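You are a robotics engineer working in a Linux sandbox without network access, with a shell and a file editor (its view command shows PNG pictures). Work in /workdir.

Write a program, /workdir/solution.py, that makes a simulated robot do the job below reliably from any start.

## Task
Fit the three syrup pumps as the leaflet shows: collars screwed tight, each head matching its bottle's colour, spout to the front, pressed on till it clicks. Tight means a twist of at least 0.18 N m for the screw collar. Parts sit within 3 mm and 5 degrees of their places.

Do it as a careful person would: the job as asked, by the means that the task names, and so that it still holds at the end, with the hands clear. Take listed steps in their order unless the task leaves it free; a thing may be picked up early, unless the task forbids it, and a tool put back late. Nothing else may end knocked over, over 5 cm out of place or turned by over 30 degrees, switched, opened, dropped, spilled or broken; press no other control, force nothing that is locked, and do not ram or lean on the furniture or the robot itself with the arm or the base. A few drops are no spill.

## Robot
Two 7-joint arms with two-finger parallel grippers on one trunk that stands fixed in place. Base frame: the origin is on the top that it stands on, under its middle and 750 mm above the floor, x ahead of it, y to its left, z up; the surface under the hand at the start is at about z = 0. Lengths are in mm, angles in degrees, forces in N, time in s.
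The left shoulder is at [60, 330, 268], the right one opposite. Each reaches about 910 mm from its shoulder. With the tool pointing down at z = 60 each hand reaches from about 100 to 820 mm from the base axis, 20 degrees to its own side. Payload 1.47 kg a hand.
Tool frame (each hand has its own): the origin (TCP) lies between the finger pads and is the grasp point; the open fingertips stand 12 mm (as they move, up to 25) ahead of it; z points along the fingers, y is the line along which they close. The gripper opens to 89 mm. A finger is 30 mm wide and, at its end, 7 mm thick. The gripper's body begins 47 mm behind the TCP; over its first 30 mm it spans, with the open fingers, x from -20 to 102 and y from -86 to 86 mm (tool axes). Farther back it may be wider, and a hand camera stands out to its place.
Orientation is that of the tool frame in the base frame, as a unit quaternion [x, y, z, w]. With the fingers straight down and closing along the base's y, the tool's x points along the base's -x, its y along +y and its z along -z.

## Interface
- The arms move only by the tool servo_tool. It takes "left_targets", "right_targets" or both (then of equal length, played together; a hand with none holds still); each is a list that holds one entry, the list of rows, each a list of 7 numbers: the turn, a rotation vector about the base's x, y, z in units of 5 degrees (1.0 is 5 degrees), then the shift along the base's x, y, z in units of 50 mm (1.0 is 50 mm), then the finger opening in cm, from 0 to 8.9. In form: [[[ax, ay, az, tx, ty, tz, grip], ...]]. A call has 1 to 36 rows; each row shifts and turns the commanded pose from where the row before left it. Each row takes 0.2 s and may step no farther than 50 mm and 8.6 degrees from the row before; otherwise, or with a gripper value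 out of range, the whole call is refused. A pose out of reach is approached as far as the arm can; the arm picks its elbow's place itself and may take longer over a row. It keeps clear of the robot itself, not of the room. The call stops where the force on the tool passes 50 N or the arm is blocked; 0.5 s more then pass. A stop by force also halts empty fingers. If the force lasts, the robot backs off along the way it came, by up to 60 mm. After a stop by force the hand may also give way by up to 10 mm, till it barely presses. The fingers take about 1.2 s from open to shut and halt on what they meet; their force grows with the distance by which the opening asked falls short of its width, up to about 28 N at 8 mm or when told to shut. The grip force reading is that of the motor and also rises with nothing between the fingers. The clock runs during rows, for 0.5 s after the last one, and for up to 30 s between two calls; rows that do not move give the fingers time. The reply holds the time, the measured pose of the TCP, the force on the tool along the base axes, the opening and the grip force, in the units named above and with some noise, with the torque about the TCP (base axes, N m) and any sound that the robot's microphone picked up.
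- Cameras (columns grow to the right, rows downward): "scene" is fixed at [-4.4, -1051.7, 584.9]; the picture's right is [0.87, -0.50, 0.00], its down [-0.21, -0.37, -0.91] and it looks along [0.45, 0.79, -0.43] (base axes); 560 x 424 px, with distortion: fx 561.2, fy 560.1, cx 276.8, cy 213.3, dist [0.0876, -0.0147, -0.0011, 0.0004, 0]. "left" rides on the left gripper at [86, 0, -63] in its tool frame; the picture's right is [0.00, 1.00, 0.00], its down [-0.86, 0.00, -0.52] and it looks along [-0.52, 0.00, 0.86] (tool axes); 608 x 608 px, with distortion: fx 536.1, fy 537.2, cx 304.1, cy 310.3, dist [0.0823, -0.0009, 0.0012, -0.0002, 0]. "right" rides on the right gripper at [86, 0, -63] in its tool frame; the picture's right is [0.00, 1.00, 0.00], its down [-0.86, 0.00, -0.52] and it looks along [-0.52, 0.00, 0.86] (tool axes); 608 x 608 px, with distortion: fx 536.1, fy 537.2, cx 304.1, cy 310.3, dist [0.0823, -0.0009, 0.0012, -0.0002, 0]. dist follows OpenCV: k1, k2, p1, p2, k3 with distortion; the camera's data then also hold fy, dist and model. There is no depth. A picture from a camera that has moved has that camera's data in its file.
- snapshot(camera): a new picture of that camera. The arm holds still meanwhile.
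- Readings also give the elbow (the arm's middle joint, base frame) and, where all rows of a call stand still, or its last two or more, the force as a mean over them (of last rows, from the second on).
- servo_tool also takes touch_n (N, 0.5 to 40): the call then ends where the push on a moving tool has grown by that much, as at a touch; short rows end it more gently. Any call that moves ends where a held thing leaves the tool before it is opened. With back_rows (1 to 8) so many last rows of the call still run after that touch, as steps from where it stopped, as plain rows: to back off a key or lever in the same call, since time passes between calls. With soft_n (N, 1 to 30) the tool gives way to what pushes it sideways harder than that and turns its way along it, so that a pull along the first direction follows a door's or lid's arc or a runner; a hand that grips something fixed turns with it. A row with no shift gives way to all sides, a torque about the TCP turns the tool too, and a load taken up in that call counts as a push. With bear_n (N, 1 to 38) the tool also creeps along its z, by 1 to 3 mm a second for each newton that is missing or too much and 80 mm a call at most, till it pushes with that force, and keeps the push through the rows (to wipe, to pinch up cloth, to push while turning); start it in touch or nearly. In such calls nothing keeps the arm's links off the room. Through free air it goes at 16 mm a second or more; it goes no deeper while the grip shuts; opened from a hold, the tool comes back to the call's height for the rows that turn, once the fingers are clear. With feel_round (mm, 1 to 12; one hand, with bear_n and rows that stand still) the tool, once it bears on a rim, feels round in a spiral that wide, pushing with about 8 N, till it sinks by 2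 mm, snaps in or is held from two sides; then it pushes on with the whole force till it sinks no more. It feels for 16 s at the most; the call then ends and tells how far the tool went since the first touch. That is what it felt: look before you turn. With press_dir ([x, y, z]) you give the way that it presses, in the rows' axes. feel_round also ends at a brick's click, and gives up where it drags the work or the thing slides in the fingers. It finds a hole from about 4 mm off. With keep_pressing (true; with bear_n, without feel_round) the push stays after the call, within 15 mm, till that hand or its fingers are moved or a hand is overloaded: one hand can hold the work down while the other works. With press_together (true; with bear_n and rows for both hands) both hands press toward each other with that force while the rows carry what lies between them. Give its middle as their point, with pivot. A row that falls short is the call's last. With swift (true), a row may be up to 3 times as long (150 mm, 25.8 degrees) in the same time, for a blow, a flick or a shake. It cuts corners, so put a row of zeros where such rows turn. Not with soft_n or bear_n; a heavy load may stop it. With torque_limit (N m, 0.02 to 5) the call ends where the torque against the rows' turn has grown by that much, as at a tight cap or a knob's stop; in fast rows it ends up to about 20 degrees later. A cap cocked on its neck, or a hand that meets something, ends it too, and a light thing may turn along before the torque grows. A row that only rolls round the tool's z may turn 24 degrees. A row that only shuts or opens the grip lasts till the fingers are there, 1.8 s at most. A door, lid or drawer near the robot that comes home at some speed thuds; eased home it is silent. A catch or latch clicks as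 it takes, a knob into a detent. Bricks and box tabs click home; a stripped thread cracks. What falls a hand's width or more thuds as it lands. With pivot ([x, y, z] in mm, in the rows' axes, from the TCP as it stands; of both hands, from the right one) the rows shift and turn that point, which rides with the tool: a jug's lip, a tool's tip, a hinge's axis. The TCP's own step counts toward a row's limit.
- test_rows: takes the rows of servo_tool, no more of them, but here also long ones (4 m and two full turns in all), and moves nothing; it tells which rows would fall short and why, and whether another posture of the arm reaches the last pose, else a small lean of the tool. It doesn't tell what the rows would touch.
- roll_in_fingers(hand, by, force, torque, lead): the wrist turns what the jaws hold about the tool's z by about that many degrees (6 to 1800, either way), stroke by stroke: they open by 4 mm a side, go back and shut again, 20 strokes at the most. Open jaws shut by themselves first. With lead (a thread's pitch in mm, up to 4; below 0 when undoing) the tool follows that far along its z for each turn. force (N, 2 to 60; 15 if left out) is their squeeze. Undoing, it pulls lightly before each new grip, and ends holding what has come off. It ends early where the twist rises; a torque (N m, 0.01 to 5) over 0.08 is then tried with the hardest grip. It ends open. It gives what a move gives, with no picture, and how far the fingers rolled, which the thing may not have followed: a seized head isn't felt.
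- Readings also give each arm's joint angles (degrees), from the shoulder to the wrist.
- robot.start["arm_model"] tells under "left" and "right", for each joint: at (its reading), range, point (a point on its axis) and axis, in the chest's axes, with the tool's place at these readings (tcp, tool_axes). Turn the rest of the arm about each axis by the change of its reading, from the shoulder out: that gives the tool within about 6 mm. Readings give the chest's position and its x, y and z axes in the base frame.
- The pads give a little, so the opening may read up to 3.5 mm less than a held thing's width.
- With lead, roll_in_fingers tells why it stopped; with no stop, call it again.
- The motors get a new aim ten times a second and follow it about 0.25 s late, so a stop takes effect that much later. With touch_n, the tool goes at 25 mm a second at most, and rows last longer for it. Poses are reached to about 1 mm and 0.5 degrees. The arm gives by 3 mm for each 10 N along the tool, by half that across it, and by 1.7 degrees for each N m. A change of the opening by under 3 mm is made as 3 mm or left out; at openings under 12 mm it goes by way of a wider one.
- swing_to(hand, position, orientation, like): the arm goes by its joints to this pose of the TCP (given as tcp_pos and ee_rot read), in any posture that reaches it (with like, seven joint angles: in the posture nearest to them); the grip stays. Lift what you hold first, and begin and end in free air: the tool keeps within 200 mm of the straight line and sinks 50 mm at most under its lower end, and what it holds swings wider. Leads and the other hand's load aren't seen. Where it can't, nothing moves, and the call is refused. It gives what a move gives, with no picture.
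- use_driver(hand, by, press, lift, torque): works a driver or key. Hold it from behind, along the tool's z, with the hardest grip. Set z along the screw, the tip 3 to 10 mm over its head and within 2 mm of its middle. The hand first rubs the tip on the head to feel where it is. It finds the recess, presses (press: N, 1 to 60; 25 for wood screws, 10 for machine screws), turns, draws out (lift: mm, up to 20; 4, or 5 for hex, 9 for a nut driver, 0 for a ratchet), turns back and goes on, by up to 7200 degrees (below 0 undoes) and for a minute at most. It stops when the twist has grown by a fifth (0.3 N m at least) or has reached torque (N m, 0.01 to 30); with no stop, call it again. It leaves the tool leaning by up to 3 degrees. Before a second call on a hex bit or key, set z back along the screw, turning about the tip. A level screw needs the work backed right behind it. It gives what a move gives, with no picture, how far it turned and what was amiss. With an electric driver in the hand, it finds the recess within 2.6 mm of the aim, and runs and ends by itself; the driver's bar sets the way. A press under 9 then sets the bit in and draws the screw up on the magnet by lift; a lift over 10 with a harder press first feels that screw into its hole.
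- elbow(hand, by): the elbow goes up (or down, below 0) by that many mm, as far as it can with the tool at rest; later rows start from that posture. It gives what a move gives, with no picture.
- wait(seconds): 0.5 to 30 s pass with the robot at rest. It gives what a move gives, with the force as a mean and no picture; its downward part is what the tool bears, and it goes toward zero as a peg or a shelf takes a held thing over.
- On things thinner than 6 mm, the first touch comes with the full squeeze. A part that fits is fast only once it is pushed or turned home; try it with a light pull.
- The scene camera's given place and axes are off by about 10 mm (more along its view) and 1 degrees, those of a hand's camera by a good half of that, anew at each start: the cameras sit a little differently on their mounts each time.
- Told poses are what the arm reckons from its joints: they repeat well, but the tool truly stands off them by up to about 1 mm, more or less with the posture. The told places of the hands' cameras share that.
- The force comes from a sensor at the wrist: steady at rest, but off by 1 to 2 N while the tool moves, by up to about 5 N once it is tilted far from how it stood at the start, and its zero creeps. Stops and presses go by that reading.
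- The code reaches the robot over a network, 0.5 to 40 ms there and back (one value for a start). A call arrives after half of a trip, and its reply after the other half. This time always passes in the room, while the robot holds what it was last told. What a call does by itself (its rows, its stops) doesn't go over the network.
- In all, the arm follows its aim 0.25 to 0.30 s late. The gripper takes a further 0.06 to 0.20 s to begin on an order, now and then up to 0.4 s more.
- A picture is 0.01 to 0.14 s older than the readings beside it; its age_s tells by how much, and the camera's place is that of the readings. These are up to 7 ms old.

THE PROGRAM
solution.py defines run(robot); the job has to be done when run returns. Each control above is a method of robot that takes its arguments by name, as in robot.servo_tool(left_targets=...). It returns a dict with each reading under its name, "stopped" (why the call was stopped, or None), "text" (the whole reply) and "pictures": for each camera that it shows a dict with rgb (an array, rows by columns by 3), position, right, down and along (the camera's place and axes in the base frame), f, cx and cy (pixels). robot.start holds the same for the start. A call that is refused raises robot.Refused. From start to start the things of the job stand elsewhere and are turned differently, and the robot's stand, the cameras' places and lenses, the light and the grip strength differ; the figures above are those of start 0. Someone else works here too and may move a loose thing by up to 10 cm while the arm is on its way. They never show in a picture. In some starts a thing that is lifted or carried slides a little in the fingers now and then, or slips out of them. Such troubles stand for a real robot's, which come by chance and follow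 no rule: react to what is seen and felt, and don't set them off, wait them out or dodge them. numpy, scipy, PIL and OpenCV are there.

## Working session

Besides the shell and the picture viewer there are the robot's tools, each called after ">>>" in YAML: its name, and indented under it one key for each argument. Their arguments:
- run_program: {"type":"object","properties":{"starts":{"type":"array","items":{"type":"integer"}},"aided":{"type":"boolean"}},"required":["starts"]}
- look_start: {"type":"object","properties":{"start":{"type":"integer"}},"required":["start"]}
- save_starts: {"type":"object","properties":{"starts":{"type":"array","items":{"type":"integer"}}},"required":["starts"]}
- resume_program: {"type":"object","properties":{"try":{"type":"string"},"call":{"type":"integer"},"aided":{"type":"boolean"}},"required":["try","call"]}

Start 0 reads:
clock: 0.0
left_tcp_pos: [462.3, -7.8, 361.0]
left_ee_rot: [0.0, 1.0, 0.0, 0.001]
left_contact_force: [0.0, 0.0, 0.0]
left_moment: [0.0, 0.0, 0.0]
left_gripper_width: 88.8
left_grip_force: 0.1
left_joint angles: [28.1, 10.4, 13.7, 82.7, -2.5, 87.1, -138.3]
left_elbow: [145.1, 271.0, 547.0]
right_tcp_pos: [371.3, -387.3, 414.3]
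right_ee_rot: [0.0, 1.0, 0.0, 0.0]
right_contact_force: [0.0, 0.0, 0.0]
right_moment: [0.0, 0.0, 0.0]
right_gripper_width: 88.8
right_grip_force: 0.0
right_joint angles: [-53.7, -34.0, 27.5, 112.2, 15.1, 98.4, 151.9]
right_elbow: [5.1, -215.0, 537.1]
chest position: [0.0, 0.0, 267.9]
chest axes: [[1.0, 0.0, 0.0], [0.0, 1.0, 0.0], [0.0, 0.0, 1.0]]
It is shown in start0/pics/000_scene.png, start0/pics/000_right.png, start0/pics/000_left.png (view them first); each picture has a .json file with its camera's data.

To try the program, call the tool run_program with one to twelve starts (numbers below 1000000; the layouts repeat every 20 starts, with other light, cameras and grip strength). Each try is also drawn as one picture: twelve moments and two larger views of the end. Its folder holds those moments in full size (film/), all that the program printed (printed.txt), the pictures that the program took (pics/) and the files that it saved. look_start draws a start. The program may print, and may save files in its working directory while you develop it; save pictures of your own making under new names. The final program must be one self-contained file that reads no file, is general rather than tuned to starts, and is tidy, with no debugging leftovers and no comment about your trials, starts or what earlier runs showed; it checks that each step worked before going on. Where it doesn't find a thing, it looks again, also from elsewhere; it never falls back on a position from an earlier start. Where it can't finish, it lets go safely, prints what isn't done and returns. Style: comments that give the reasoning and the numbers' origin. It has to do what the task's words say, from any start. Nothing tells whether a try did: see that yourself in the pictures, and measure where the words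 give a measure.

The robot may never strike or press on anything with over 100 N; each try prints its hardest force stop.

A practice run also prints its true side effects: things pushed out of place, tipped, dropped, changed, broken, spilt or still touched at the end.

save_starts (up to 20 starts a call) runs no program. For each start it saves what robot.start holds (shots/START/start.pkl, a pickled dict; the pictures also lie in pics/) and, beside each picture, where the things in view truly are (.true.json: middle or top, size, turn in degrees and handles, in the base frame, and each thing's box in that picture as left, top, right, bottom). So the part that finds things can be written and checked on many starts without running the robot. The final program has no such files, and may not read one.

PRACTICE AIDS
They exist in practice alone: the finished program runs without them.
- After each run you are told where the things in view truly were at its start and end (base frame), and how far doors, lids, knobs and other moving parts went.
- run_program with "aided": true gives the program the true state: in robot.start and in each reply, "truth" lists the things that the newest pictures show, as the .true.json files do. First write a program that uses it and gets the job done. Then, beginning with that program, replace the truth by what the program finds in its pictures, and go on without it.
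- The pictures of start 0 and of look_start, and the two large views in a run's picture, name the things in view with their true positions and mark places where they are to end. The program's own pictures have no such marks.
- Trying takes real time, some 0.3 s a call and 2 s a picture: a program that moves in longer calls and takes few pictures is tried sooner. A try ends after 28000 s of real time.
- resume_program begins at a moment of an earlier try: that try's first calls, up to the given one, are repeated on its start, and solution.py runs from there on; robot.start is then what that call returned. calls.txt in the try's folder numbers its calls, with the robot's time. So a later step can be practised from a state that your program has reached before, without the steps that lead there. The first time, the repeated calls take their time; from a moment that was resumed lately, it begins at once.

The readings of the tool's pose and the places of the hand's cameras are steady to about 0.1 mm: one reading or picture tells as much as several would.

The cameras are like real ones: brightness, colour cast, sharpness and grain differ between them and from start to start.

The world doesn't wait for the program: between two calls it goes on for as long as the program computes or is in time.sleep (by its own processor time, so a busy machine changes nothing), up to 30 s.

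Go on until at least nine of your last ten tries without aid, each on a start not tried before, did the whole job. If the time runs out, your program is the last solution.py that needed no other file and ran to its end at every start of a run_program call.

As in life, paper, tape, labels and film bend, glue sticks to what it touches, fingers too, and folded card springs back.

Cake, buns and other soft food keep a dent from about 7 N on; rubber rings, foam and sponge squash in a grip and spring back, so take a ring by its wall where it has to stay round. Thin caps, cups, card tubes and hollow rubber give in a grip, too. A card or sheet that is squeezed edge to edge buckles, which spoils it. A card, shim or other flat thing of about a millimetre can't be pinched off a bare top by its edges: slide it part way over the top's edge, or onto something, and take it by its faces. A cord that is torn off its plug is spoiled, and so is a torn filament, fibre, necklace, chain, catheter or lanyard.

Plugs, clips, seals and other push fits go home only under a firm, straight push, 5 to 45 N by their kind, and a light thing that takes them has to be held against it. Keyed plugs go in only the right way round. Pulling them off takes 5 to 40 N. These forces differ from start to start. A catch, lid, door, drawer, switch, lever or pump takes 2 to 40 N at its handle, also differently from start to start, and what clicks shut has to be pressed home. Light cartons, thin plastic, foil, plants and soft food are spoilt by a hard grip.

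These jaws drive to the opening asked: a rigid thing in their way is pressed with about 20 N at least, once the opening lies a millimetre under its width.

```bash
cd /workdir; ls -laR . | head -50; for f in start0/pics/*.json; do echo $f; cat $f; echo; done; nproc; free -g; python3 -c "import cv2, scipy, numpy; print(cv2.__version__, scipy.__version__, numpy.__version__)"
```

```text
.:
total 16
drwxr-xr-x  4 agent agent 4096 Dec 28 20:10 .
drwxr-xr-x 22 root  root  4096 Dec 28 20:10 ..
drwxr-xr-x  2 agent agent 4096 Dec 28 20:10 pics
drwxr-xr-x  3 agent agent 4096 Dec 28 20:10 start0

./pics:
total 8
drwxr-xr-x 2 agent agent 4096 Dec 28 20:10 .
drwxr-xr-x 4 agent agent 4096 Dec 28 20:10 ..

./start0:
total 12
drwxr-xr-x 3 agent agent 4096 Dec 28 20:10 .
drwxr-xr-x 4 agent agent 4096 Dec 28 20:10 ..
drwxr-xr-x 2 agent agent 4096 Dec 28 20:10 pics

./start0/pics:
total 1228
drwxr-xr-x 2 agent agent   4096 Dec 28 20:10 .
drwxr-xr-x 3 agent agent   4096 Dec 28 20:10 ..
-rw-r--r-- 1 agent agent    271 Jan  1  1970 000_left.json
-rw-r--r-- 1 agent agent 397937 Jan  1  1970 000_left.png
-rw-r--r-- 1 agent agent    270 Jan  1  1970 000_right.json
-rw-r--r-- 1 agent agent 510099 Jan  1  1970 000_right.png
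-rw-r--r-- 1 agent agent    271 Jan  1  1970 000_scene.json
-rw-r--r-- 1 agent agent 322445 Jan  1  1970 000_scene.png
start0/pics/000_left.json
{"position": [376.2, -7.3, 424.0], "right": [-0.0003, 1.0, -0.001], "down": [0.8549, 0.0008, 0.5188], "along": [0.5188, -0.0007, -0.8549], "f": 536.1, "cx": 304.1, "cy": 310.3, "fy": 537.2, "dist": [0.0823, -0.0009, 0.0012, -0.0002, 0], "model": "radial", "age_s": 0.044}
start0/pics/000_right.json
{"position": [285.0, -386.3, 477.9], "right": [-0.0, 1.0, -0.0012], "down": [0.8553, 0.0006, 0.5181], "along": [0.5181, -0.001, -0.8552], "f": 536.1, "cx": 304.1, "cy": 310.3, "fy": 537.2, "dist": [0.0823, -0.0009, 0.0012, -0.0002, 0], "model": "radial", "age_s": 0.046}
start0/pics/000_scene.json
{"position": [-4.4, -1051.7, 584.9], "right": [0.8676, -0.4973, 0.0], "down": [-0.2115, -0.369, -0.905], "along": [0.4501, 0.7852, -0.4253], "f": 561.2, "cx": 276.8, "cy": 213.3, "fy": 560.1, "dist": [0.0876, -0.0147, -0.0011, 0.0004, 0], "model": "radial", "age_s": 0.1}
2
               total        used        free      shared  buff/cache   available
Mem:               3           0           3           0           0           3
Swap:              0           0           0
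4.12.0 1.16.1 2.3.5
```

View /workdir/start0/pics/000_scene.png

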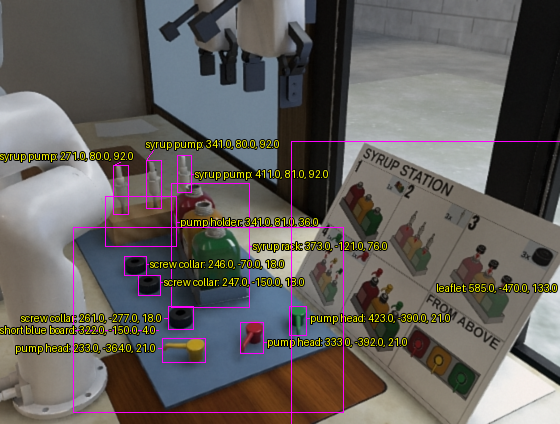

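View /workdir/start0/pics/000_right.png

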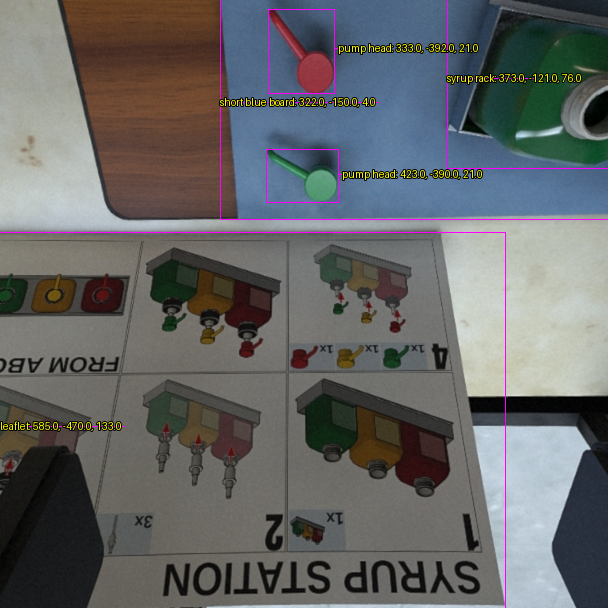

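View /workdir/start0/pics/000_left.png

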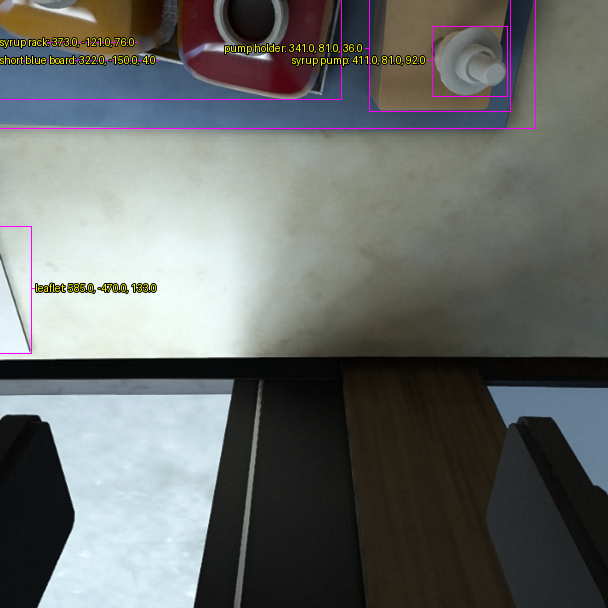

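>>> save_starts:
  starts: [0,1,2,3,4,5,6,7,8,9,10,11,12,13,14,15,16,17,18,19]

```text
shots/0: start.pkl, pics/000_scene.true.json, pics/000_right.true.json, pics/000_left.true.json
shots/1: start.pkl, pics/000_scene.true.json, pics/000_right.true.json, pics/000_left.true.json
shots/2: start.pkl, pics/000_scene.true.json, pics/000_right.true.json, pics/000_left.true.json
shots/3: start.pkl, pics/000_scene.true.json, pics/000_right.true.json, pics/000_left.true.json
shots/4: start.pkl, pics/000_scene.true.json, pics/000_right.true.json, pics/000_left.true.json
shots/5: start.pkl, pics/000_scene.true.json, pics/000_right.true.json, pics/000_left.true.json
shots/6: start.pkl, pics/000_scene.true.json, pics/000_right.true.json, pics/000_left.true.json
shots/7: start.pkl, pics/000_scene.true.json, pics/000_right.true.json, pics/000_left.true.json
shots/8: start.pkl, pics/000_scene.true.json, pics/000_right.true.json, pics/000_left.true.json
shots/9: start.pkl, pics/000_scene.true.json, pics/000_right.true.json, pics/000_left.true.json
shots/10: start.pkl, pics/000_scene.true.json, pics/000_right.true.json, pics/000_left.true.json
shots/11: start.pkl, pics/000_scene.true.json, pics/000_right.true.json, pics/000_left.true.json
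shots/12: start.pkl, pics/000_scene.true.json, pics/000_right.true.json, pics/000_left.true.json
shots/13: start.pkl, pics/000_scene.true.json, pics/000_right.true.json, pics/000_left.true.json
shots/14: start.pkl, pics/000_scene.true.json, pics/000_right.true.json, pics/000_left.true.json
shots/15: start.pkl, pics/000_scene.true.json, pics/000_right.true.json, pics/000_left.true.json
shots/16: start.pkl, pics/000_scene.true.json, pics/000_right.true.json, pics/000_left.true.json
shots/17: start.pkl, pics/000_scene.true.json, pics/000_right.true.json, pics/000_left.true.json
shots/18: start.pkl, pics/000_scene.true.json, pics/000_right.true.json, pics/000_left.true.json
shots/19: start.pkl, pics/000_scene.true.json, pics/000_right.true.json, pics/000_left.true.json
```

```bash
cd /workdir; ls shots/0 shots/0/pics; cat shots/0/pics/000_scene.true.json; echo; python3 -c "
import pickle
d=pickle.load(open('shots/0/start.pkl','rb'))
for k,v in d.items():
    if k=='pictures':
        for c,p in v.items(): print(c,{a:(b if a!='rgb' else b.shape) for a,b in p.items()})
    else: print(k,repr(v))
"
```

```text
shots/0:
pics
start.pkl

shots/0/pics:
000_left.json
000_left.png
000_left.true.json
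000_right.json
000_right.png
000_right.true.json
000_scene.json
000_scene.png
000_scene.true.json
{"time_s": 0.0, "things": [{"name": "syrup rack", "centre": [373.0, -121.0, 76.0], "size": [284.0, 94.0, 135.0], "yaw": -100.0, "tilt": 0, "foot_top_z": [8.0, 143.0], "box": [171, 183, 249, 307]}, {"name": "syrup pump", "centre": [271.0, 80.0, 92.0], "size": [30.0, 30.0, 160.0], "yaw": -90.0, "tilt": 0, "foot_top_z": [12.0, 172.0], "box": [113, 165, 128, 214]}, {"name": "syrup pump", "centre": [341.0, 80.0, 92.0], "size": [30.0, 30.0, 160.0], "yaw": -90.0, "tilt": 0, "foot_top_z": [12.0, 172.0], "box": [146, 160, 161, 208]}, {"name": "syrup pump", "centre": [411.0, 81.0, 92.0], "size": [30.0, 30.0, 160.0], "yaw": -90.0, "tilt": 0, "foot_top_z": [12.0, 172.0], "box": [177, 155, 191, 192]}, {"name": "screw collar", "centre": [246.0, -70.0, 18.0], "size": [39.0, 39.0, 20.0], "yaw": -90.0, "tilt": 0, "foot_top_z": [8.0, 28.0], "box": [124, 256, 146, 275]}, {"name": "pump head", "centre": [333.0, -392.0, 21.0], "size": [28.0, 66.0, 26.0], "yaw": -50.0, "tilt": 0, "foot_top_z": [8.0, 34.0], "box": [240, 322, 263, 353]}, {"name": "screw collar", "centre": [247.0, -150.0, 18.0], "size": [39.0, 39.0, 20.0], "yaw": -90.0, "tilt": 0, "foot_top_z": [8.0, 28.0], "box": [138, 275, 160, 295]}, {"name": "pump head", "centre": [233.0, -364.0, 21.0], "size": [28.0, 66.0, 26.0], "yaw": -125.0, "tilt": 0, "foot_top_z": [8.0, 34.0], "box": [162, 338, 205, 362]}, {"name": "screw collar", "centre": [261.0, -277.0, 18.0], "size": [39.0, 39.0, 20.0], "yaw": 38.0, "tilt": 0, "foot_top_z": [8.0, 28.0], "box": [168, 306, 193, 329]}, {"name": "pump head", "centre": [423.0, -390.0, 21.0], "size": [28.0, 66.0, 26.0], "yaw": -30.0, "tilt": 0, "foot_top_z": [8.0, 34.0], "box": [289, 306, 306, 335]}, {"name":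 "pump holder", "centre": [341.0, 81.0, 36.0], "size": [70.0, 210.0, 56.0], "yaw": -90.0, "tilt": 0, "foot_top_z": [8.0, 64.0], "box": [105, 196, 176, 246]}, {"name": "leaflet", "centre": [585.0, -470.0, 133.0], "size": [420.0, 193.0, 265.0], "yaw": -90.0, "tilt": 0, "foot_top_z": [0.0, 265.0], "box": [291, 141, 569, 432]}, {"name": "short blue board", "centre": [322.0, -150.0, 4.0], "size": [600.0, 300.0, 8.0], "yaw": -90.0, "tilt": 0, "foot_top_z": [0.0, 8.0], "box": [73, 227, 343, 412]}]}
stopped None
text 'clock: 0.0\nleft_tcp_pos: [462.3, -7.8, 361.0]\nleft_ee_rot: [0.0, 1.0, 0.0, 0.001]\nleft_contact_force: [0.0, 0.0, 0.0]\nleft_moment: [0.0, 0.0, 0.0]\nleft_gripper_width: 88.8\nleft_grip_force: 0.1\nleft_joint angles: [28.1, 10.4, 13.7, 82.7, -2.5, 87.1, -138.3]\nleft_elbow: [145.1, 271.0, 547.0]\nright_tcp_pos: [371.3, -387.3, 414.3]\nright_ee_rot: [0.0, 1.0, 0.0, 0.0]\nright_contact_force: [0.0, 0.0, 0.0]\nright_moment: [0.0, 0.0, 0.0]\nright_gripper_width: 88.8\nright_grip_force: 0.0\nright_joint angles: [-53.7, -34.0, 27.5, 112.2, 15.1, 98.4, 151.9]\nright_elbow: [5.1, -215.0, 537.1]\nchest position: [0.0, 0.0, 267.9]\nchest axes: [[1.0, 0.0, 0.0], [0.0, 1.0, 0.0], [0.0, 0.0, 1.0]]'
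clock 0.0
left_tcp_pos [462.3, -7.8, 361.0]
left_ee_rot [0.0, 1.0, 0.0, 0.001]
left_contact_force [0.0, 0.0, 0.0]
left_moment [0.0, 0.0, 0.0]
left_gripper_width 88.8
left_grip_force 0.1
left_joint angles [28.1, 10.4, 13.7, 82.7, -2.5, 87.1, -138.3]
left_elbow [145.1, 271.0, 547.0]
right_tcp_pos [371.3, -387.3, 414.3]
right_ee_rot [0.0, 1.0, 0.0, 0.0]
right_contact_force [0.0, 0.0, 0.0]
right_moment [0.0, 0.0, 0.0]
right_gripper_width 88.8
right_grip_force 0.0
right_joint angles [-53.7, -34.0, 27.5, 112.2, 15.1, 98.4, 151.9]
right_elbow [5.1, -215.0, 537.1]
chest position [0.0, 0.0, 267.9]
chest axes [[1.0, 0.0, 0.0], [0.0, 1.0, 0.0], [0.0, 0.0, 1.0]]
scene {'position': array([   -4.4, -1051.7,   584.9]), 'right': array([ 0.8676, -0.4973,  0.    ]), 'down': array([-0.2115, -0.369 , -0.905 ]), 'along': array([ 0.4501,  0.7852, -0.4253]), 'f': 561.2, 'cx': 276.8, 'cy': 213.3, 'fy': 560.1, 'dist': array([ 0.0876, -0.0147, -0.0011,  0.0004,  0.    ]), 'model': 'radial', 'age_s': 0.1, 'rgb': (424, 560, 3)}
right {'position': array([ 285. , -386.3,  477.9]), 'right': array([-0.    ,  1.    , -0.0012]), 'down': array([8.553e-01, 6.000e-04, 5.181e-01]), 'along': array([ 0.5181, -0.001 , -0.8552]), 'f': 536.1, 'cx': 304.1, 'cy': 310.3, 'fy': 537.2, 'dist': array([ 0.0823, -0.0009,  0.0012, -0.0002,  0.    ]), 'model': 'radial', 'age_s': 0.046, 'rgb': (608, 608, 3)}
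left {'position': array([376.2,  -7.3, 424. ]), 'right': array([-3.e-04,  1.e+00, -1.e-03]), 'down': array([8.549e-01, 8.000e-04, 5.188e-01]), 'along': array([ 5.188e-01, -7.000e-04, -8.549e-01]), 'f': 536.1, 'cx': 304.1, 'cy': 310.3, 'fy': 537.2, 'dist': array([ 0.0823, -0.0009,  0.0012, -0.0002,  0.    ]), 'model': 'radial', 'age_s': 0.044, 'rgb': (608, 608, 3)}
arm_model {'left': {'at': [28.14, 10.37, 13.69, 82.71, -2.48, 87.14, -138.3], 'range': [[-175.0, 175.0], [-116.0, 118.0], [-175.0, 175.0], [-3.0, 181.0], [-175.0, 175.0], [-95.0, 178.0], [-175.0, 175.0]], 'point': [[60.0, 330.0, 0.0], [60.0, 330.0, 0.0], [106.5, 305.1, 288.2], [144.9, 270.5, 279.1], [405.2, 42.8, 339.7], [405.2, 42.8, 339.7], [462.1, -7.8, 242.8]], 'axis': [[0.0, 0.0, -1.0], [0.4716, 0.8818, 0.0], [-0.1587, 0.0849, -0.9837], [0.6634, 0.747, -0.0426], [-0.7454, 0.6648, 0.0487], [0.6656, 0.7463, 0.0007], [-0.0013, 0.0003, 1.0]], 'slides': [False, False, False, False, False, False, False], 'tcp': [462.3, -7.9, 93.0], 'tool_axes': [[-1.0, 0.0005, -0.0013], [0.0005, 1.0, -0.0003], [0.0013, -0.0003, -1.0]]}, 'right': {'at': [-53.75, -34.01, 27.51, 112.19, 15.14, 98.37, 151.92], 'range': [[-175.0, 175.0], [-116.0, 118.0], [-175.0, 175.0], [-3.0, 181.0], [-175.0, 175.0], [-95.0, 178.0], [-175.0, 175.0]], 'point': [[60.0, -330.0, 0.0], [60.0, -330.0, 0.0], [-36.9, -197.8, 242.9], [5.5, -214.6, 269.0], [304.1, -351.3, 393.1], [304.1, -351.3, 393.1], [371.2, -387.2, 296.2]], 'axis': [[0.0, 0.0, 1.0], [0.8064, 0.5914, 0.0], [-0.3308, 0.4511, 0.8289], [0.4888, 0.8333, -0.2584], [0.8724, -0.4664, 0.1464], [0.4715, 0.8819, -0.0001], [0.0007, -0.0005, -1.0]], 'slides': [False, False, False, False, False, False, False], 'tcp': [371.3, -387.3, 146.4], 'tool_axes': [[-1.0, 0.0009, -0.0007], [0.0009, 1.0, -0.0005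], [0.0007, -0.0005, -1.0]]}}
```

```bash
cd /workdir; mkdir -p dev; python3 -c "
from PIL import Image
for k in range(2):
    im=Image.new('RGB',(560*3,424*4))
    for i in range(12):
        s=k*12+i
        if s<20: im.paste(Image.open(f'shots/{s}/pics/000_scene.png'),((i%3)*560,(i//3)*424))
    im.save(f'dev/scenes{k}.png')
"
```

```text
(no output)
```

View /workdir/dev/scenes0.png

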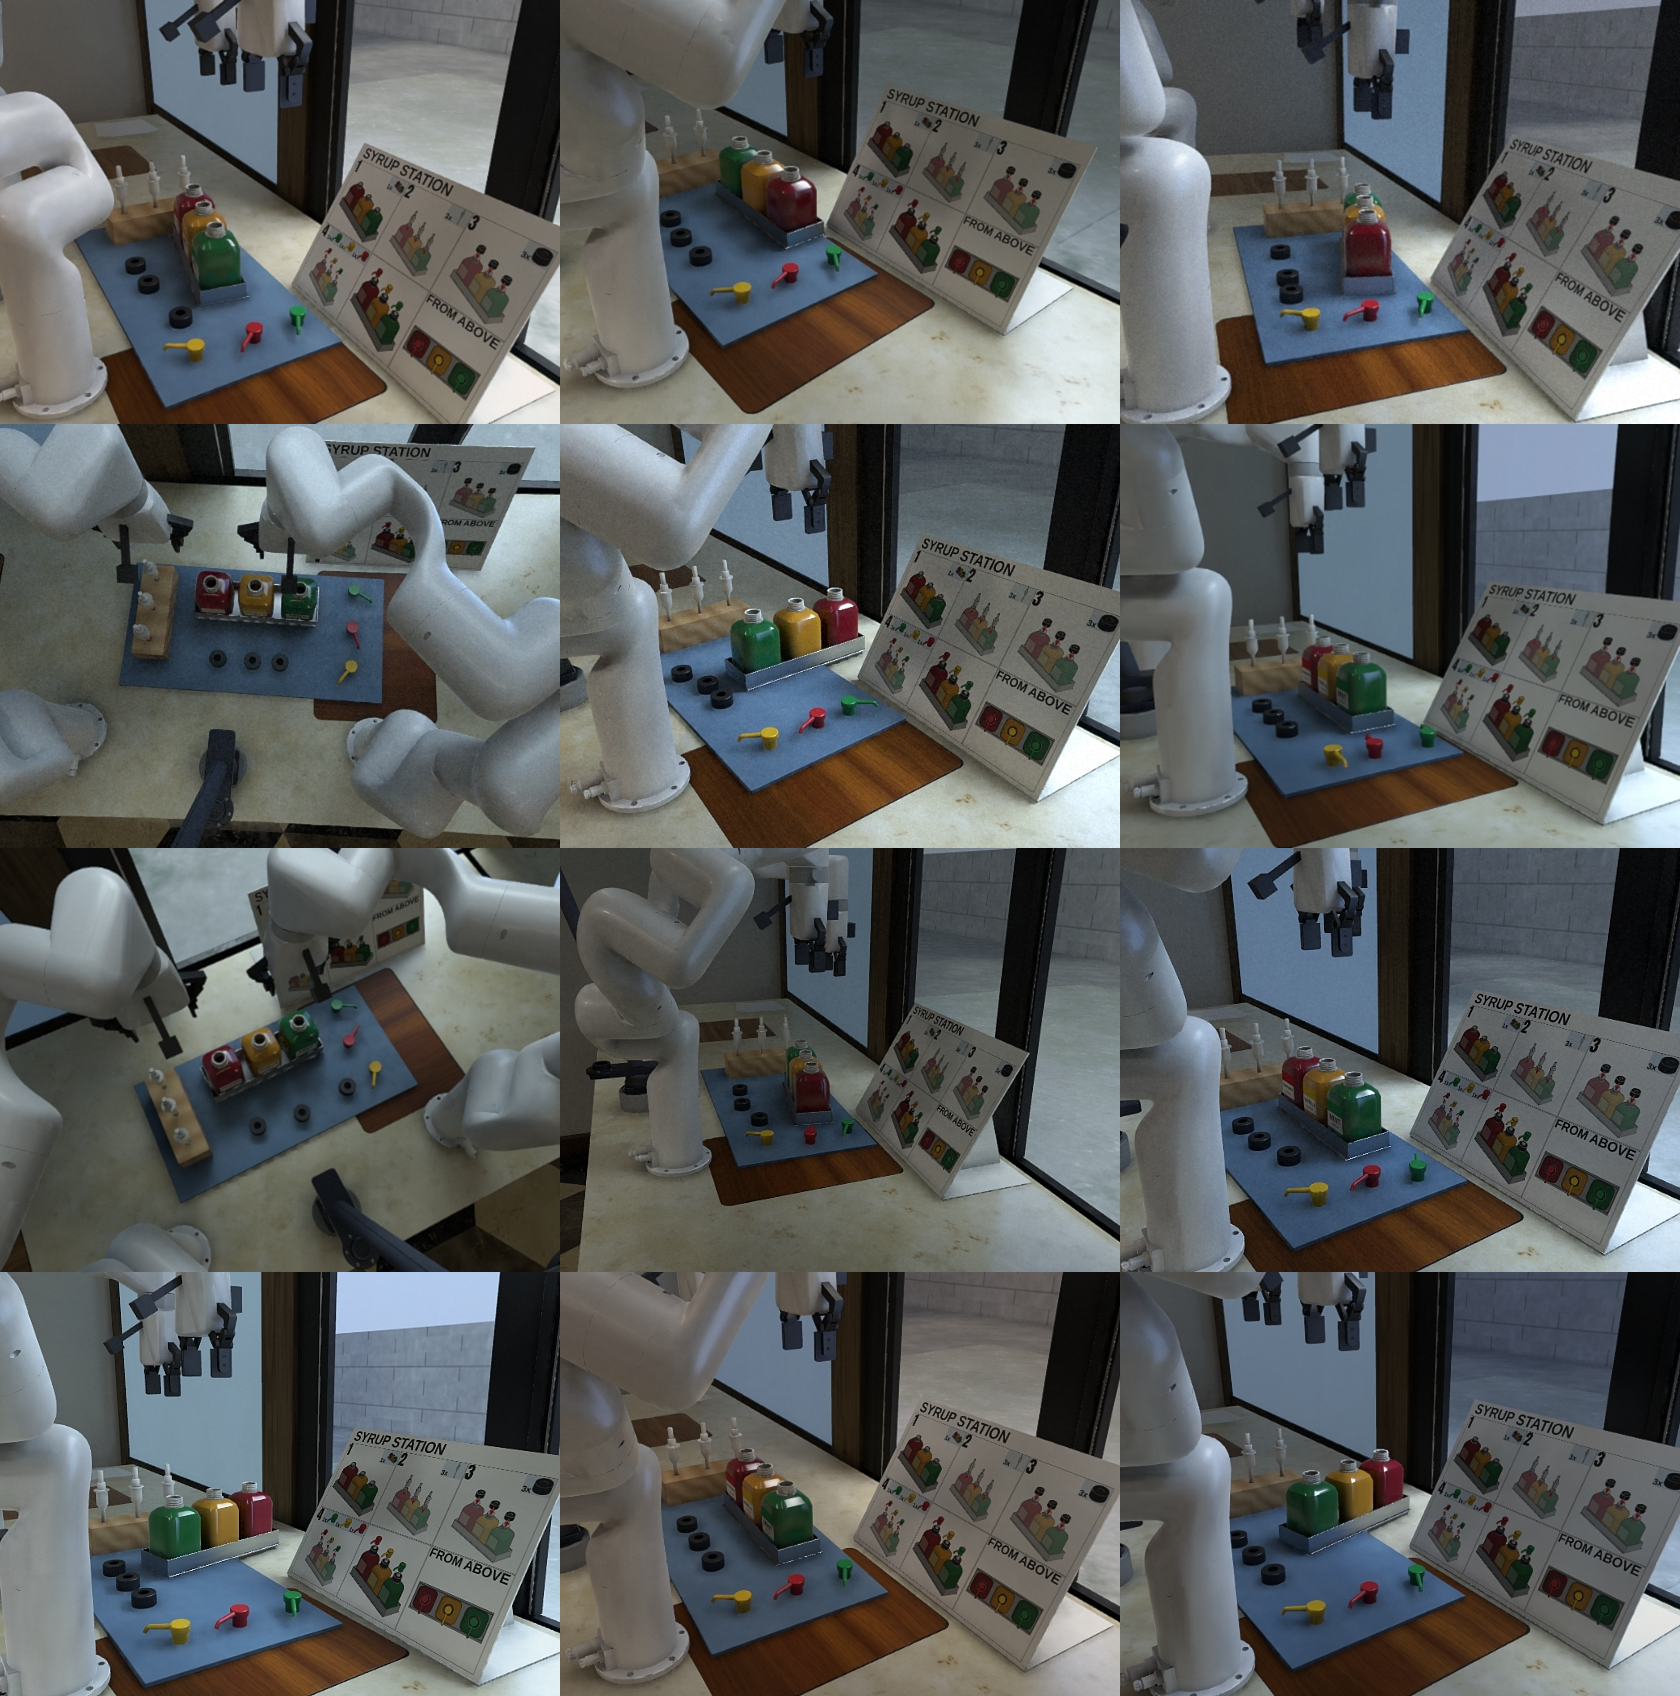

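```bash
cd /workdir; python3 -c "
import json,pickle
for s in range(20):
    T=json.load(open(f'shots/{s}/pics/000_scene.true.json'))['things']
    d=pickle.load(open(f'shots/{s}/start.pkl','rb'))
    print(s,'L',d['left_tcp_pos'],'R',d['right_tcp_pos'], 'chest',d['chest position'])
    o={}
    for t in T: o.setdefault(t['name'],[]).append((*[int(c) for c in t['centre']],int(t['yaw'])))
    print('   ',' | '.join(f\"{k.split()[-1]} {' '.join(str(x).replace(' ','') for x in v)}\" for k,v in o.items()))
    print('   ',{t['name'].split()[-1]:t['size'] for t in T} if s<4 else '')
"
```

```text
0 L [462.3, -7.8, 361.0] R [371.3, -387.3, 414.3] chest [0.0, 0.0, 267.9]
    rack (373,-121,76,-100) | pump (271,80,92,-90) (341,80,92,-90) (411,81,92,-90) | collar (246,-70,18,-90) (247,-150,18,-90) (261,-277,18,38) | head (333,-392,21,-50) (233,-364,21,-125) (423,-390,21,-30) | holder (341,81,36,-90) | leaflet (585,-470,133,-90) | board (322,-150,4,-90)
    {'rack': [284.0, 94.0, 135.0], 'pump': [30.0, 30.0, 160.0], 'collar': [39.0, 39.0, 20.0], 'head': [28.0, 66.0, 26.0], 'holder': [70.0, 210.0, 56.0], 'leaflet': [420.0, 193.0, 265.0], 'board': [600.0, 300.0, 8.0]}
1 L [456.0, 82.4, 400.0] R [368.5, -279.9, 360.3] chest [0.1, 0.0, 268.1]
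    rack (420,-102,76,87) | pump (337,132,92,-92) (407,130,92,-92) | collar (253,-15,18,-1) (235,-95,18,-92) (233,-175,18,-92) | head (303,-328,21,-72) (214,-308,21,-127) (403,-341,21,-32) | leaflet (585,-420,133,-90) | holder (337,132,36,-92) | board (310,-97,4,-92)
    {'rack': [284.0, 94.0, 135.0], 'pump': [30.0, 30.0, 160.0], 'collar': [39.0, 39.0, 20.0], 'head': [28.0, 66.0, 26.0], 'leaflet': [420.0, 193.0, 265.0], 'holder': [70.0, 210.0, 56.0], 'board': [600.0, 300.0, 8.0]}
2 L [340.1, 193.7, 414.9] R [373.0, -119.8, 320.0] chest [0.1, 0.0, 268.1]
    rack (393,-13,76,76) | pump (271,225,92,-90) (341,224,92,-90) (411,224,92,-90) | collar (245,75,18,-90) (238,-56,18,46) (233,-125,18,-47) | head (319,-237,21,-70) (229,-219,21,-125) (419,-247,21,-30) | board (320,-5,4,-90) | leaflet (585,-320,133,-90) | holder (341,224,36,-90)
    {'rack': [284.0, 94.0, 135.0], 'pump': [30.0, 30.0, 160.0], 'collar': [39.0, 39.0, 20.0], 'head': [28.0, 66.0, 26.0], 'board': [600.0, 300.0, 8.0], 'leaflet': [420.0, 193.0, 265.0], 'holder': [70.0, 210.0, 56.0]}
3 L [371.4, 122.7, 350.2] R [373.6, -117.0, 336.6] chest [-0.0, 0.1, 268.0]
    rack (376,-50,76,-91) | pump (265,182,92,-91) (335,181,92,-91) (405,180,92,-91) | collar (237,33,18,-91) (236,-47,18,-91) (236,-110,18,-112) | head (307,-280,21,-71) (217,-261,21,-126) (407,-292,21,-31) | holder (335,181,36,-91) | board (311,-49,4,-91) | leaflet (585,-370,133,-90)
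    {'rack': [284.0, 94.0, 135.0], 'pump': [30.0, 30.0, 160.0], 'collar': [39.0, 39.0, 20.0], 'head': [28.0, 66.0, 26.0], 'holder': [70.0, 210.0, 56.0], 'board': [600.0, 300.0, 8.0], 'leaflet': [420.0, 193.0, 265.0]}
4 L [462.4, 16.3, 369.9] R [353.3, -299.1, 343.1] chest [0.2, -0.1, 268.1]
    rack (427,-140,74,-177) | pump (245,91,92,-87) (314,95,92,-87) (384,98,92,-87) | collar (208,-68,18,33) (232,-140,18,-87) (234,-202,18,-87) | head (320,-367,21,-67) (230,-355,21,-122) (417,-369,21,56) | holder (314,95,36,-87) | board (307,-136,4,-87) | leaflet (585,-470,133,-90)
    
5 L [376.4, 108.1, 326.2] R [341.1, -191.6, 411.7] chest [0.1, 0.0, 268.0]
    rack (365,-95,76,-88) | pump (244,132,92,-88) (314,134,92,-88) (384,135,92,-88) | collar (223,-19,18,-88) (225,-99,18,-88) (227,-179,18,-88) | head (324,-325,21,171) (254,-356,21,2) (425,-325,21,162) | holder (314,134,36,-88) | board (300,-97,4,-88)
    
6 L [361.4, 151.1, 409.1] R [381.3, -90.2, 331.7] chest [-0.1, -0.1, 268.0]
    rack (378,-7,76,-90) | pump (261,222,92,-90) (331,223,92,-90) (401,223,92,-90) | collar (237,72,18,-90) (220,-32,18,-136) (230,-155,18,-15) | head (337,-229,21,31) (225,-222,21,-125) (415,-248,21,-30) | board (313,-8,4,-90) | holder (331,223,36,-90) | leaflet (585,-320,133,-90)
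    
7 L [514.5, 31.3, 314.9] R [341.7, -311.8, 388.9] chest [0.0, 0.0, 268.0]
    rack (386,-132,76,81) | pump (265,130,92,-90) (335,130,92,-90) (405,130,92,-90) | collar (240,-20,18,-90) (227,-118,18,-139) (248,-217,18,-49) | head (337,-332,21,159) (226,-314,21,-125) (416,-341,21,-30) | holder (335,130,36,-90) | board (315,-100,4,-90) | leaflet (585,-420,133,-90)
    
8 L [526.7, 88.7, 360.1] R [321.2, -223.8, 368.4] chest [0.1, -0.0, 268.0]
    rack (380,-100,76,-90) | pump (265,130,92,-90) (335,130,92,-90) (405,130,92,-90) | collar (240,-20,18,-90) (240,-100,18,-90) (259,-182,18,175) | head (315,-331,21,-70) (226,-314,21,-125) (412,-336,21,146) | holder (335,130,36,-90) | board (315,-100,4,-90) | leaflet (585,-420,133,-90)
    
9 L [381.9, 86.9, 331.7] R [326.6, -216.1, 373.6] chest [0.0, -0.0, 267.9]
    rack (429,-32,74,-168) | pump (260,127,92,-92) (330,125,92,-92) (400,123,92,-92) | collar (231,-22,18,-92) (228,-102,18,-92) (226,-182,18,-92) | head (297,-335,21,-72) (208,-315,21,-127) (397,-348,21,-32) | holder (330,125,36,-92) | board (303,-104,4,-92) | leaflet (581,-406,133,-92)
    
10 L [318.6, 36.8, 383.9] R [355.5, -296.0, 399.3] chest [0.1, -0.0, 268.0]
    rack (361,-102,76,-92) | pump (252,131,92,-92) (322,129,92,-92) (392,127,92,-92) | collar (223,-18,18,-92) (221,-98,18,-92) (218,-178,18,-92) | head (289,-331,21,-72) (200,-311,21,-127) (389,-344,21,-32) | holder (322,129,36,-92) | board (296,-100,4,-92) | leaflet (582,-431,133,-90)
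    
11 L [370.7, 125.7, 398.8] R [330.0, -211.1, 391.9] chest [-0.1, 0.1, 268.0]
    rack (439,-66,74,-167) | pump (319,130,92,-90) (389,130,92,-90) | collar (224,-20,18,-90) (224,-100,18,-90) (223,-180,18,-90) | head (299,-331,21,-70) (209,-314,21,-125) (399,-342,21,-30) | holder (319,130,36,-90) | board (299,-100,4,-90) | leaflet (578,-420,133,-90)
    
12 L [378.9, 98.6, 414.9] R [410.4, -214.2, 326.8] chest [-0.1, 0.1, 268.0]
    rack (437,-24,74,157) | pump (265,130,92,-90) (335,130,92,-90) (405,130,92,-90) | collar (240,-20,18,-90) (240,-100,18,-90) (255,-217,18,67) | head (315,-331,21,-70) (232,-296,21,-120) (415,-341,21,-30) | board (315,-100,4,-90) | leaflet (585,-420,133,-90) | holder (335,130,36,-90)
    
13 L [456.1, 74.9, 404.3] R [312.0, -237.2, 395.9] chest [0.0, -0.2, 268.0]
    rack (359,-103,76,-90) | pump (244,127,92,-90) (314,127,92,-90) (384,127,92,-90) | collar (219,-23,18,-90) (219,-103,18,-90) (219,-183,18,-90) | head (306,-342,21,-147) (205,-374,21,9) (395,-345,21,-30) | holder (314,127,36,-90) | board (294,-103,4,-90) | leaflet (587,-397,133,-91)
    
14 L [389.5, 38.9, 315.0] R [373.3, -274.0, 321.0] chest [0.1, -0.1, 268.1]
    rack (370,-121,76,99) | pump (265,130,92,-90) (335,130,92,-90) (405,130,92,-90) | collar (240,-20,18,-90) (248,-148,18,157) (228,-227,18,140) | head (329,-340,21,119) (226,-314,21,-125) (416,-341,21,-30) | holder (335,130,36,-90) | leaflet (582,-421,133,-89) | board (315,-100,4,-90)
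    
15 L [347.6, 180.8, 343.2] R [342.5, -189.8, 381.0] chest [-0.1, 0.1, 268.1]
    rack (438,-6,74,-41) | pump (247,183,92,-91) (317,181,92,-91) (387,180,92,-91) | collar (219,34,18,-91) (217,-46,18,-91) (221,-190,18,18) | head (289,-290,21,-4) (222,-283,21,-143) (401,-315,21,15) | holder (317,181,36,-91) | board (292,-48,4,-91) | leaflet (576,-388,133,-92)
    
16 L [493.4, -6.6, 310.6] R [357.3, -293.9, 342.1] chest [-0.1, -0.1, 267.9]
    rack (359,-186,76,-71) | pump (265,79,92,-93) (335,75,92,-93) (404,72,92,-93) | collar (232,-70,18,-93) (217,-130,18,-68) (225,-230,18,-93) | head (292,-385,21,-73) (204,-363,21,-128) (392,-399,21,-33) | holder (335,75,36,-93) | board (303,-153,4,-93) | leaflet (585,-470,133,-90)
    
17 L [376.4, 108.1, 347.7] R [375.3, -271.7, 356.1] chest [-0.1, 0.0, 268.0]
    rack (429,-64,74,159) | pump (258,123,92,-90) (328,123,92,-90) (398,123,92,-90) | collar (233,-27,18,-90) (237,-100,18,90) (227,-214,18,3) | head (308,-338,21,-70) (218,-321,21,-125) (408,-348,21,-30) | holder (328,123,36,-90) | leaflet (584,-440,133,-91) | board (308,-107,4,-90)
    
18 L [391.4, -23.5, 388.2] R [311.9, -471.0, 374.6] chest [-0.1, -0.1, 268.0]
    rack (367,-204,76,-91) | pump (256,28,92,-91) (326,27,92,-91) (396,25,92,-91) | collar (228,-121,18,-91) (227,-201,18,-91) (223,-262,18,165) | head (317,-443,21,-138) (208,-415,21,-126) (398,-446,21,-31) | holder (326,27,36,-91) | leaflet (577,-503,133,-91) | board (302,-203,4,-91)
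    
19 L [318.3, 36.3, 401.4] R [361.4, -290.0, 314.5] chest [0.1, 0.0, 268.2]
    rack (463,-116,74,-175) | pump (268,74,92,-90) (338,73,92,-90) (408,73,92,-90) | collar (242,-76,18,-90) (250,-179,18,-38) (232,-288,18,180) | head (316,-388,21,-70) (226,-370,21,-125) (416,-399,21,-30) | board (317,-157,4,-90) | leaflet (585,-470,133,-90) | holder (338,73,36,-90)
    
```

View /workdir/dev/scenes1.png

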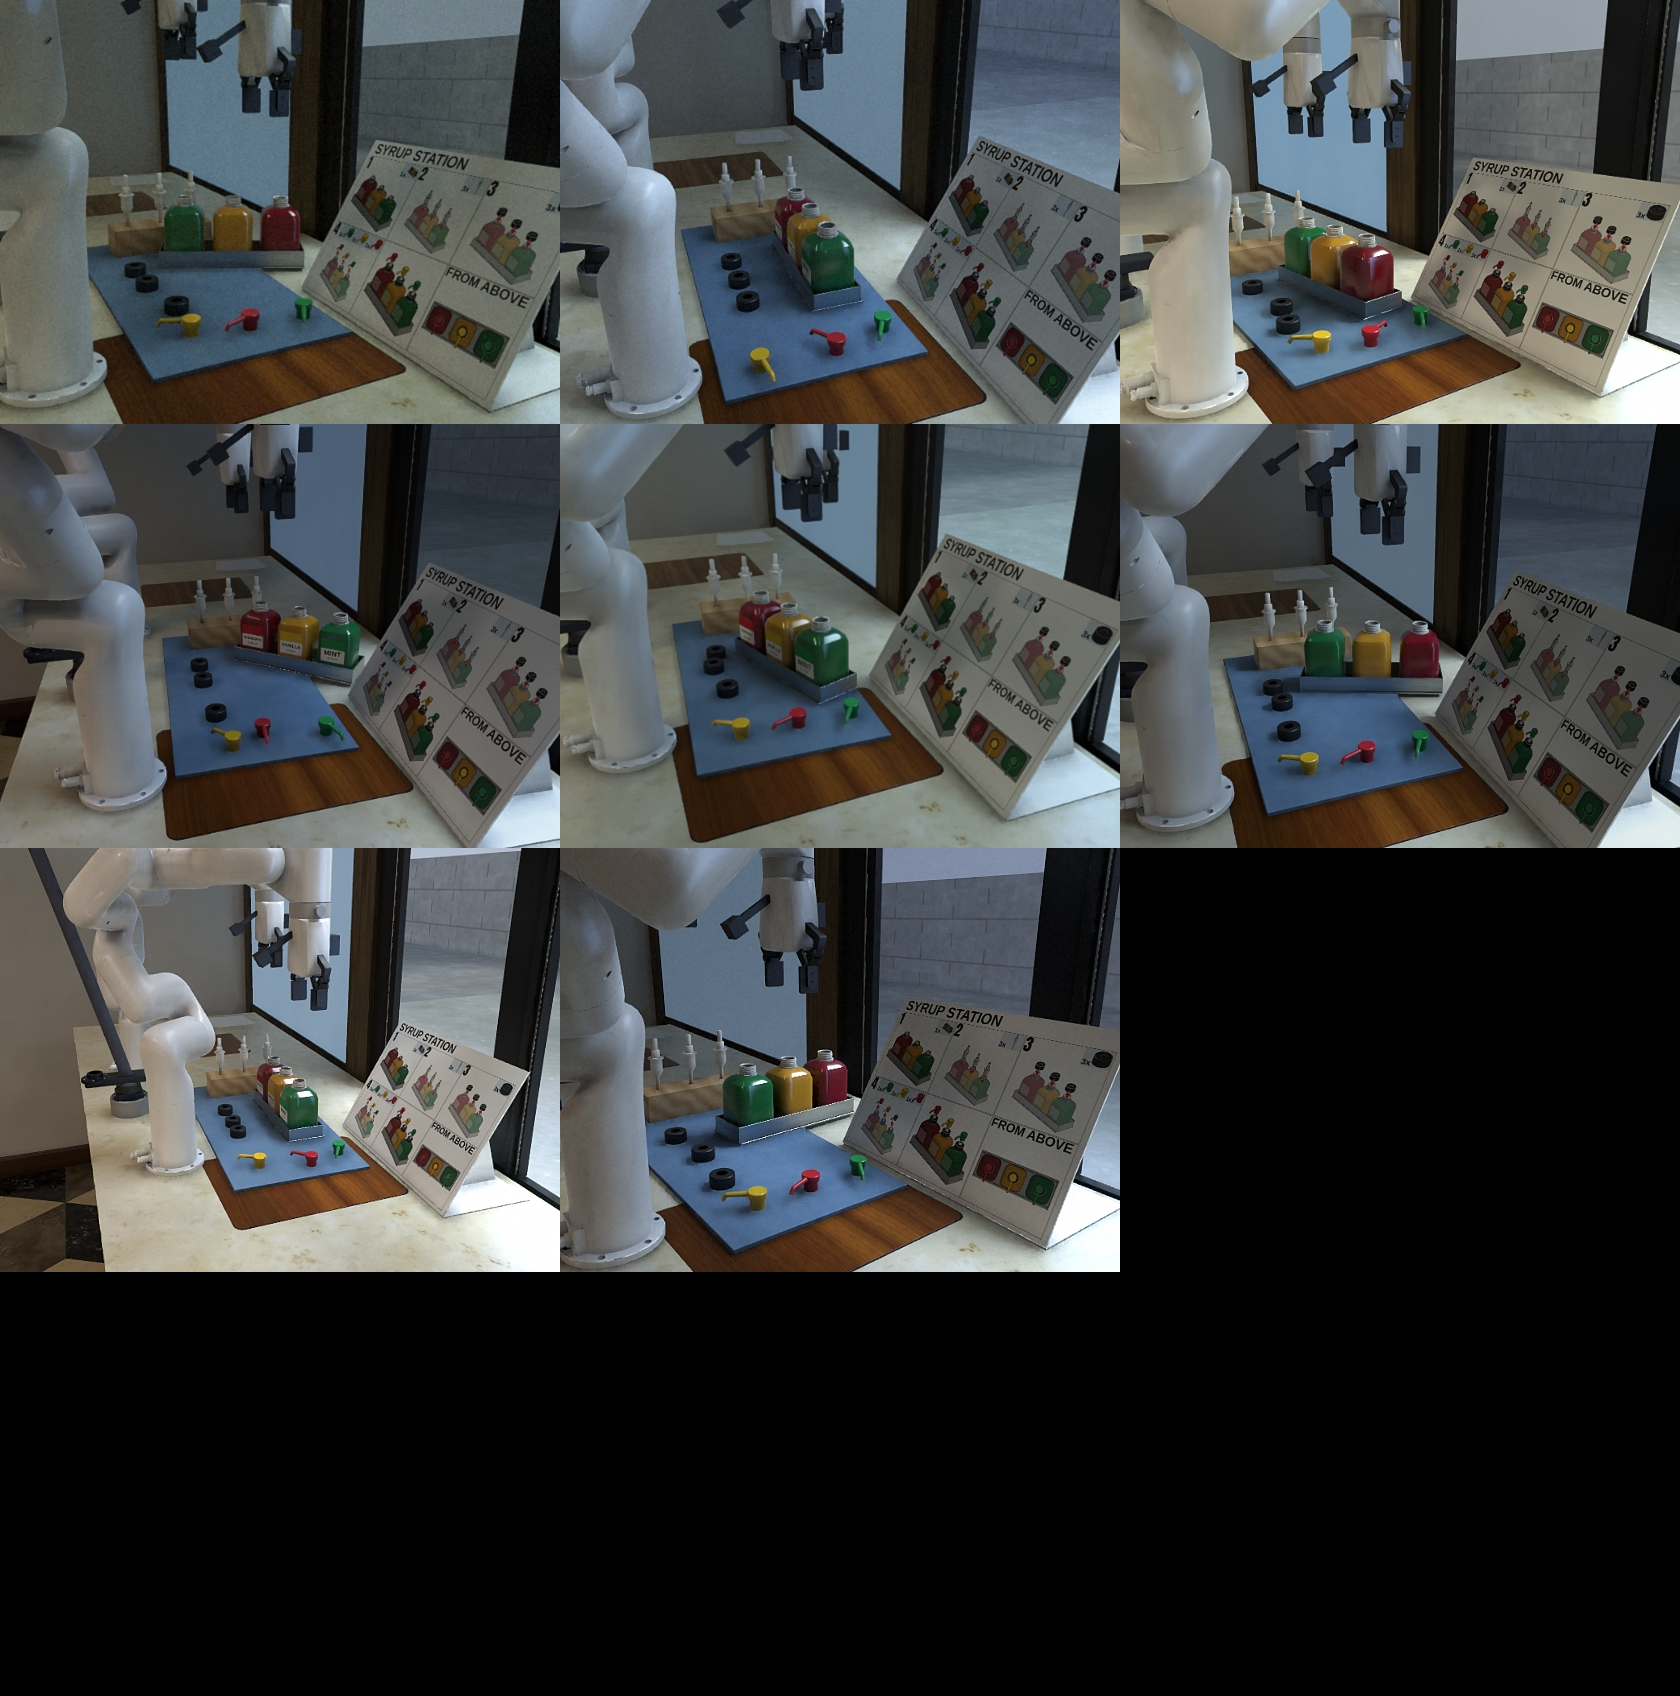

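>>> look_start:
  start: 4

```text
clock: 0.0
left_tcp_pos: [462.4, 16.3, 369.9]
left_ee_rot: [-0.001, 1.0, 0.001, 0.0]
left_contact_force: [0.0, 0.0, 0.0]
left_moment: [0.0, 0.0, 0.0]
left_gripper_width: 88.8
left_grip_force: 0.0
left_joint angles: [22.2, 7.6, 17.5, 84.8, -2.3, 88.0, -140.3]
left_elbow: [136.0, 282.0, 552.1]
right_tcp_pos: [353.3, -299.1, 343.1]
right_ee_rot: [0.001, 1.0, 0.0, 0.0]
right_contact_force: [0.0, 0.0, 0.0]
right_moment: [0.0, 0.0, 0.0]
right_gripper_width: 88.8
right_grip_force: 0.1
right_joint angles: [71.9, -53.5, -38.4, 127.3, -30.3, 98.1, -138.0]
right_elbow: [25.1, -540.9, 475.0]
chest position: [0.2, -0.1, 268.1]
chest axes: [[1.0, -0.0002, 0.0], [0.0002, 1.0, 0.0], [0.0, 0.0, 1.0]]
pictures: runs/002_start4/pics/000_scene.png, runs/002_start4/pics/000_right.png, runs/002_start4/pics/000_left.png
```

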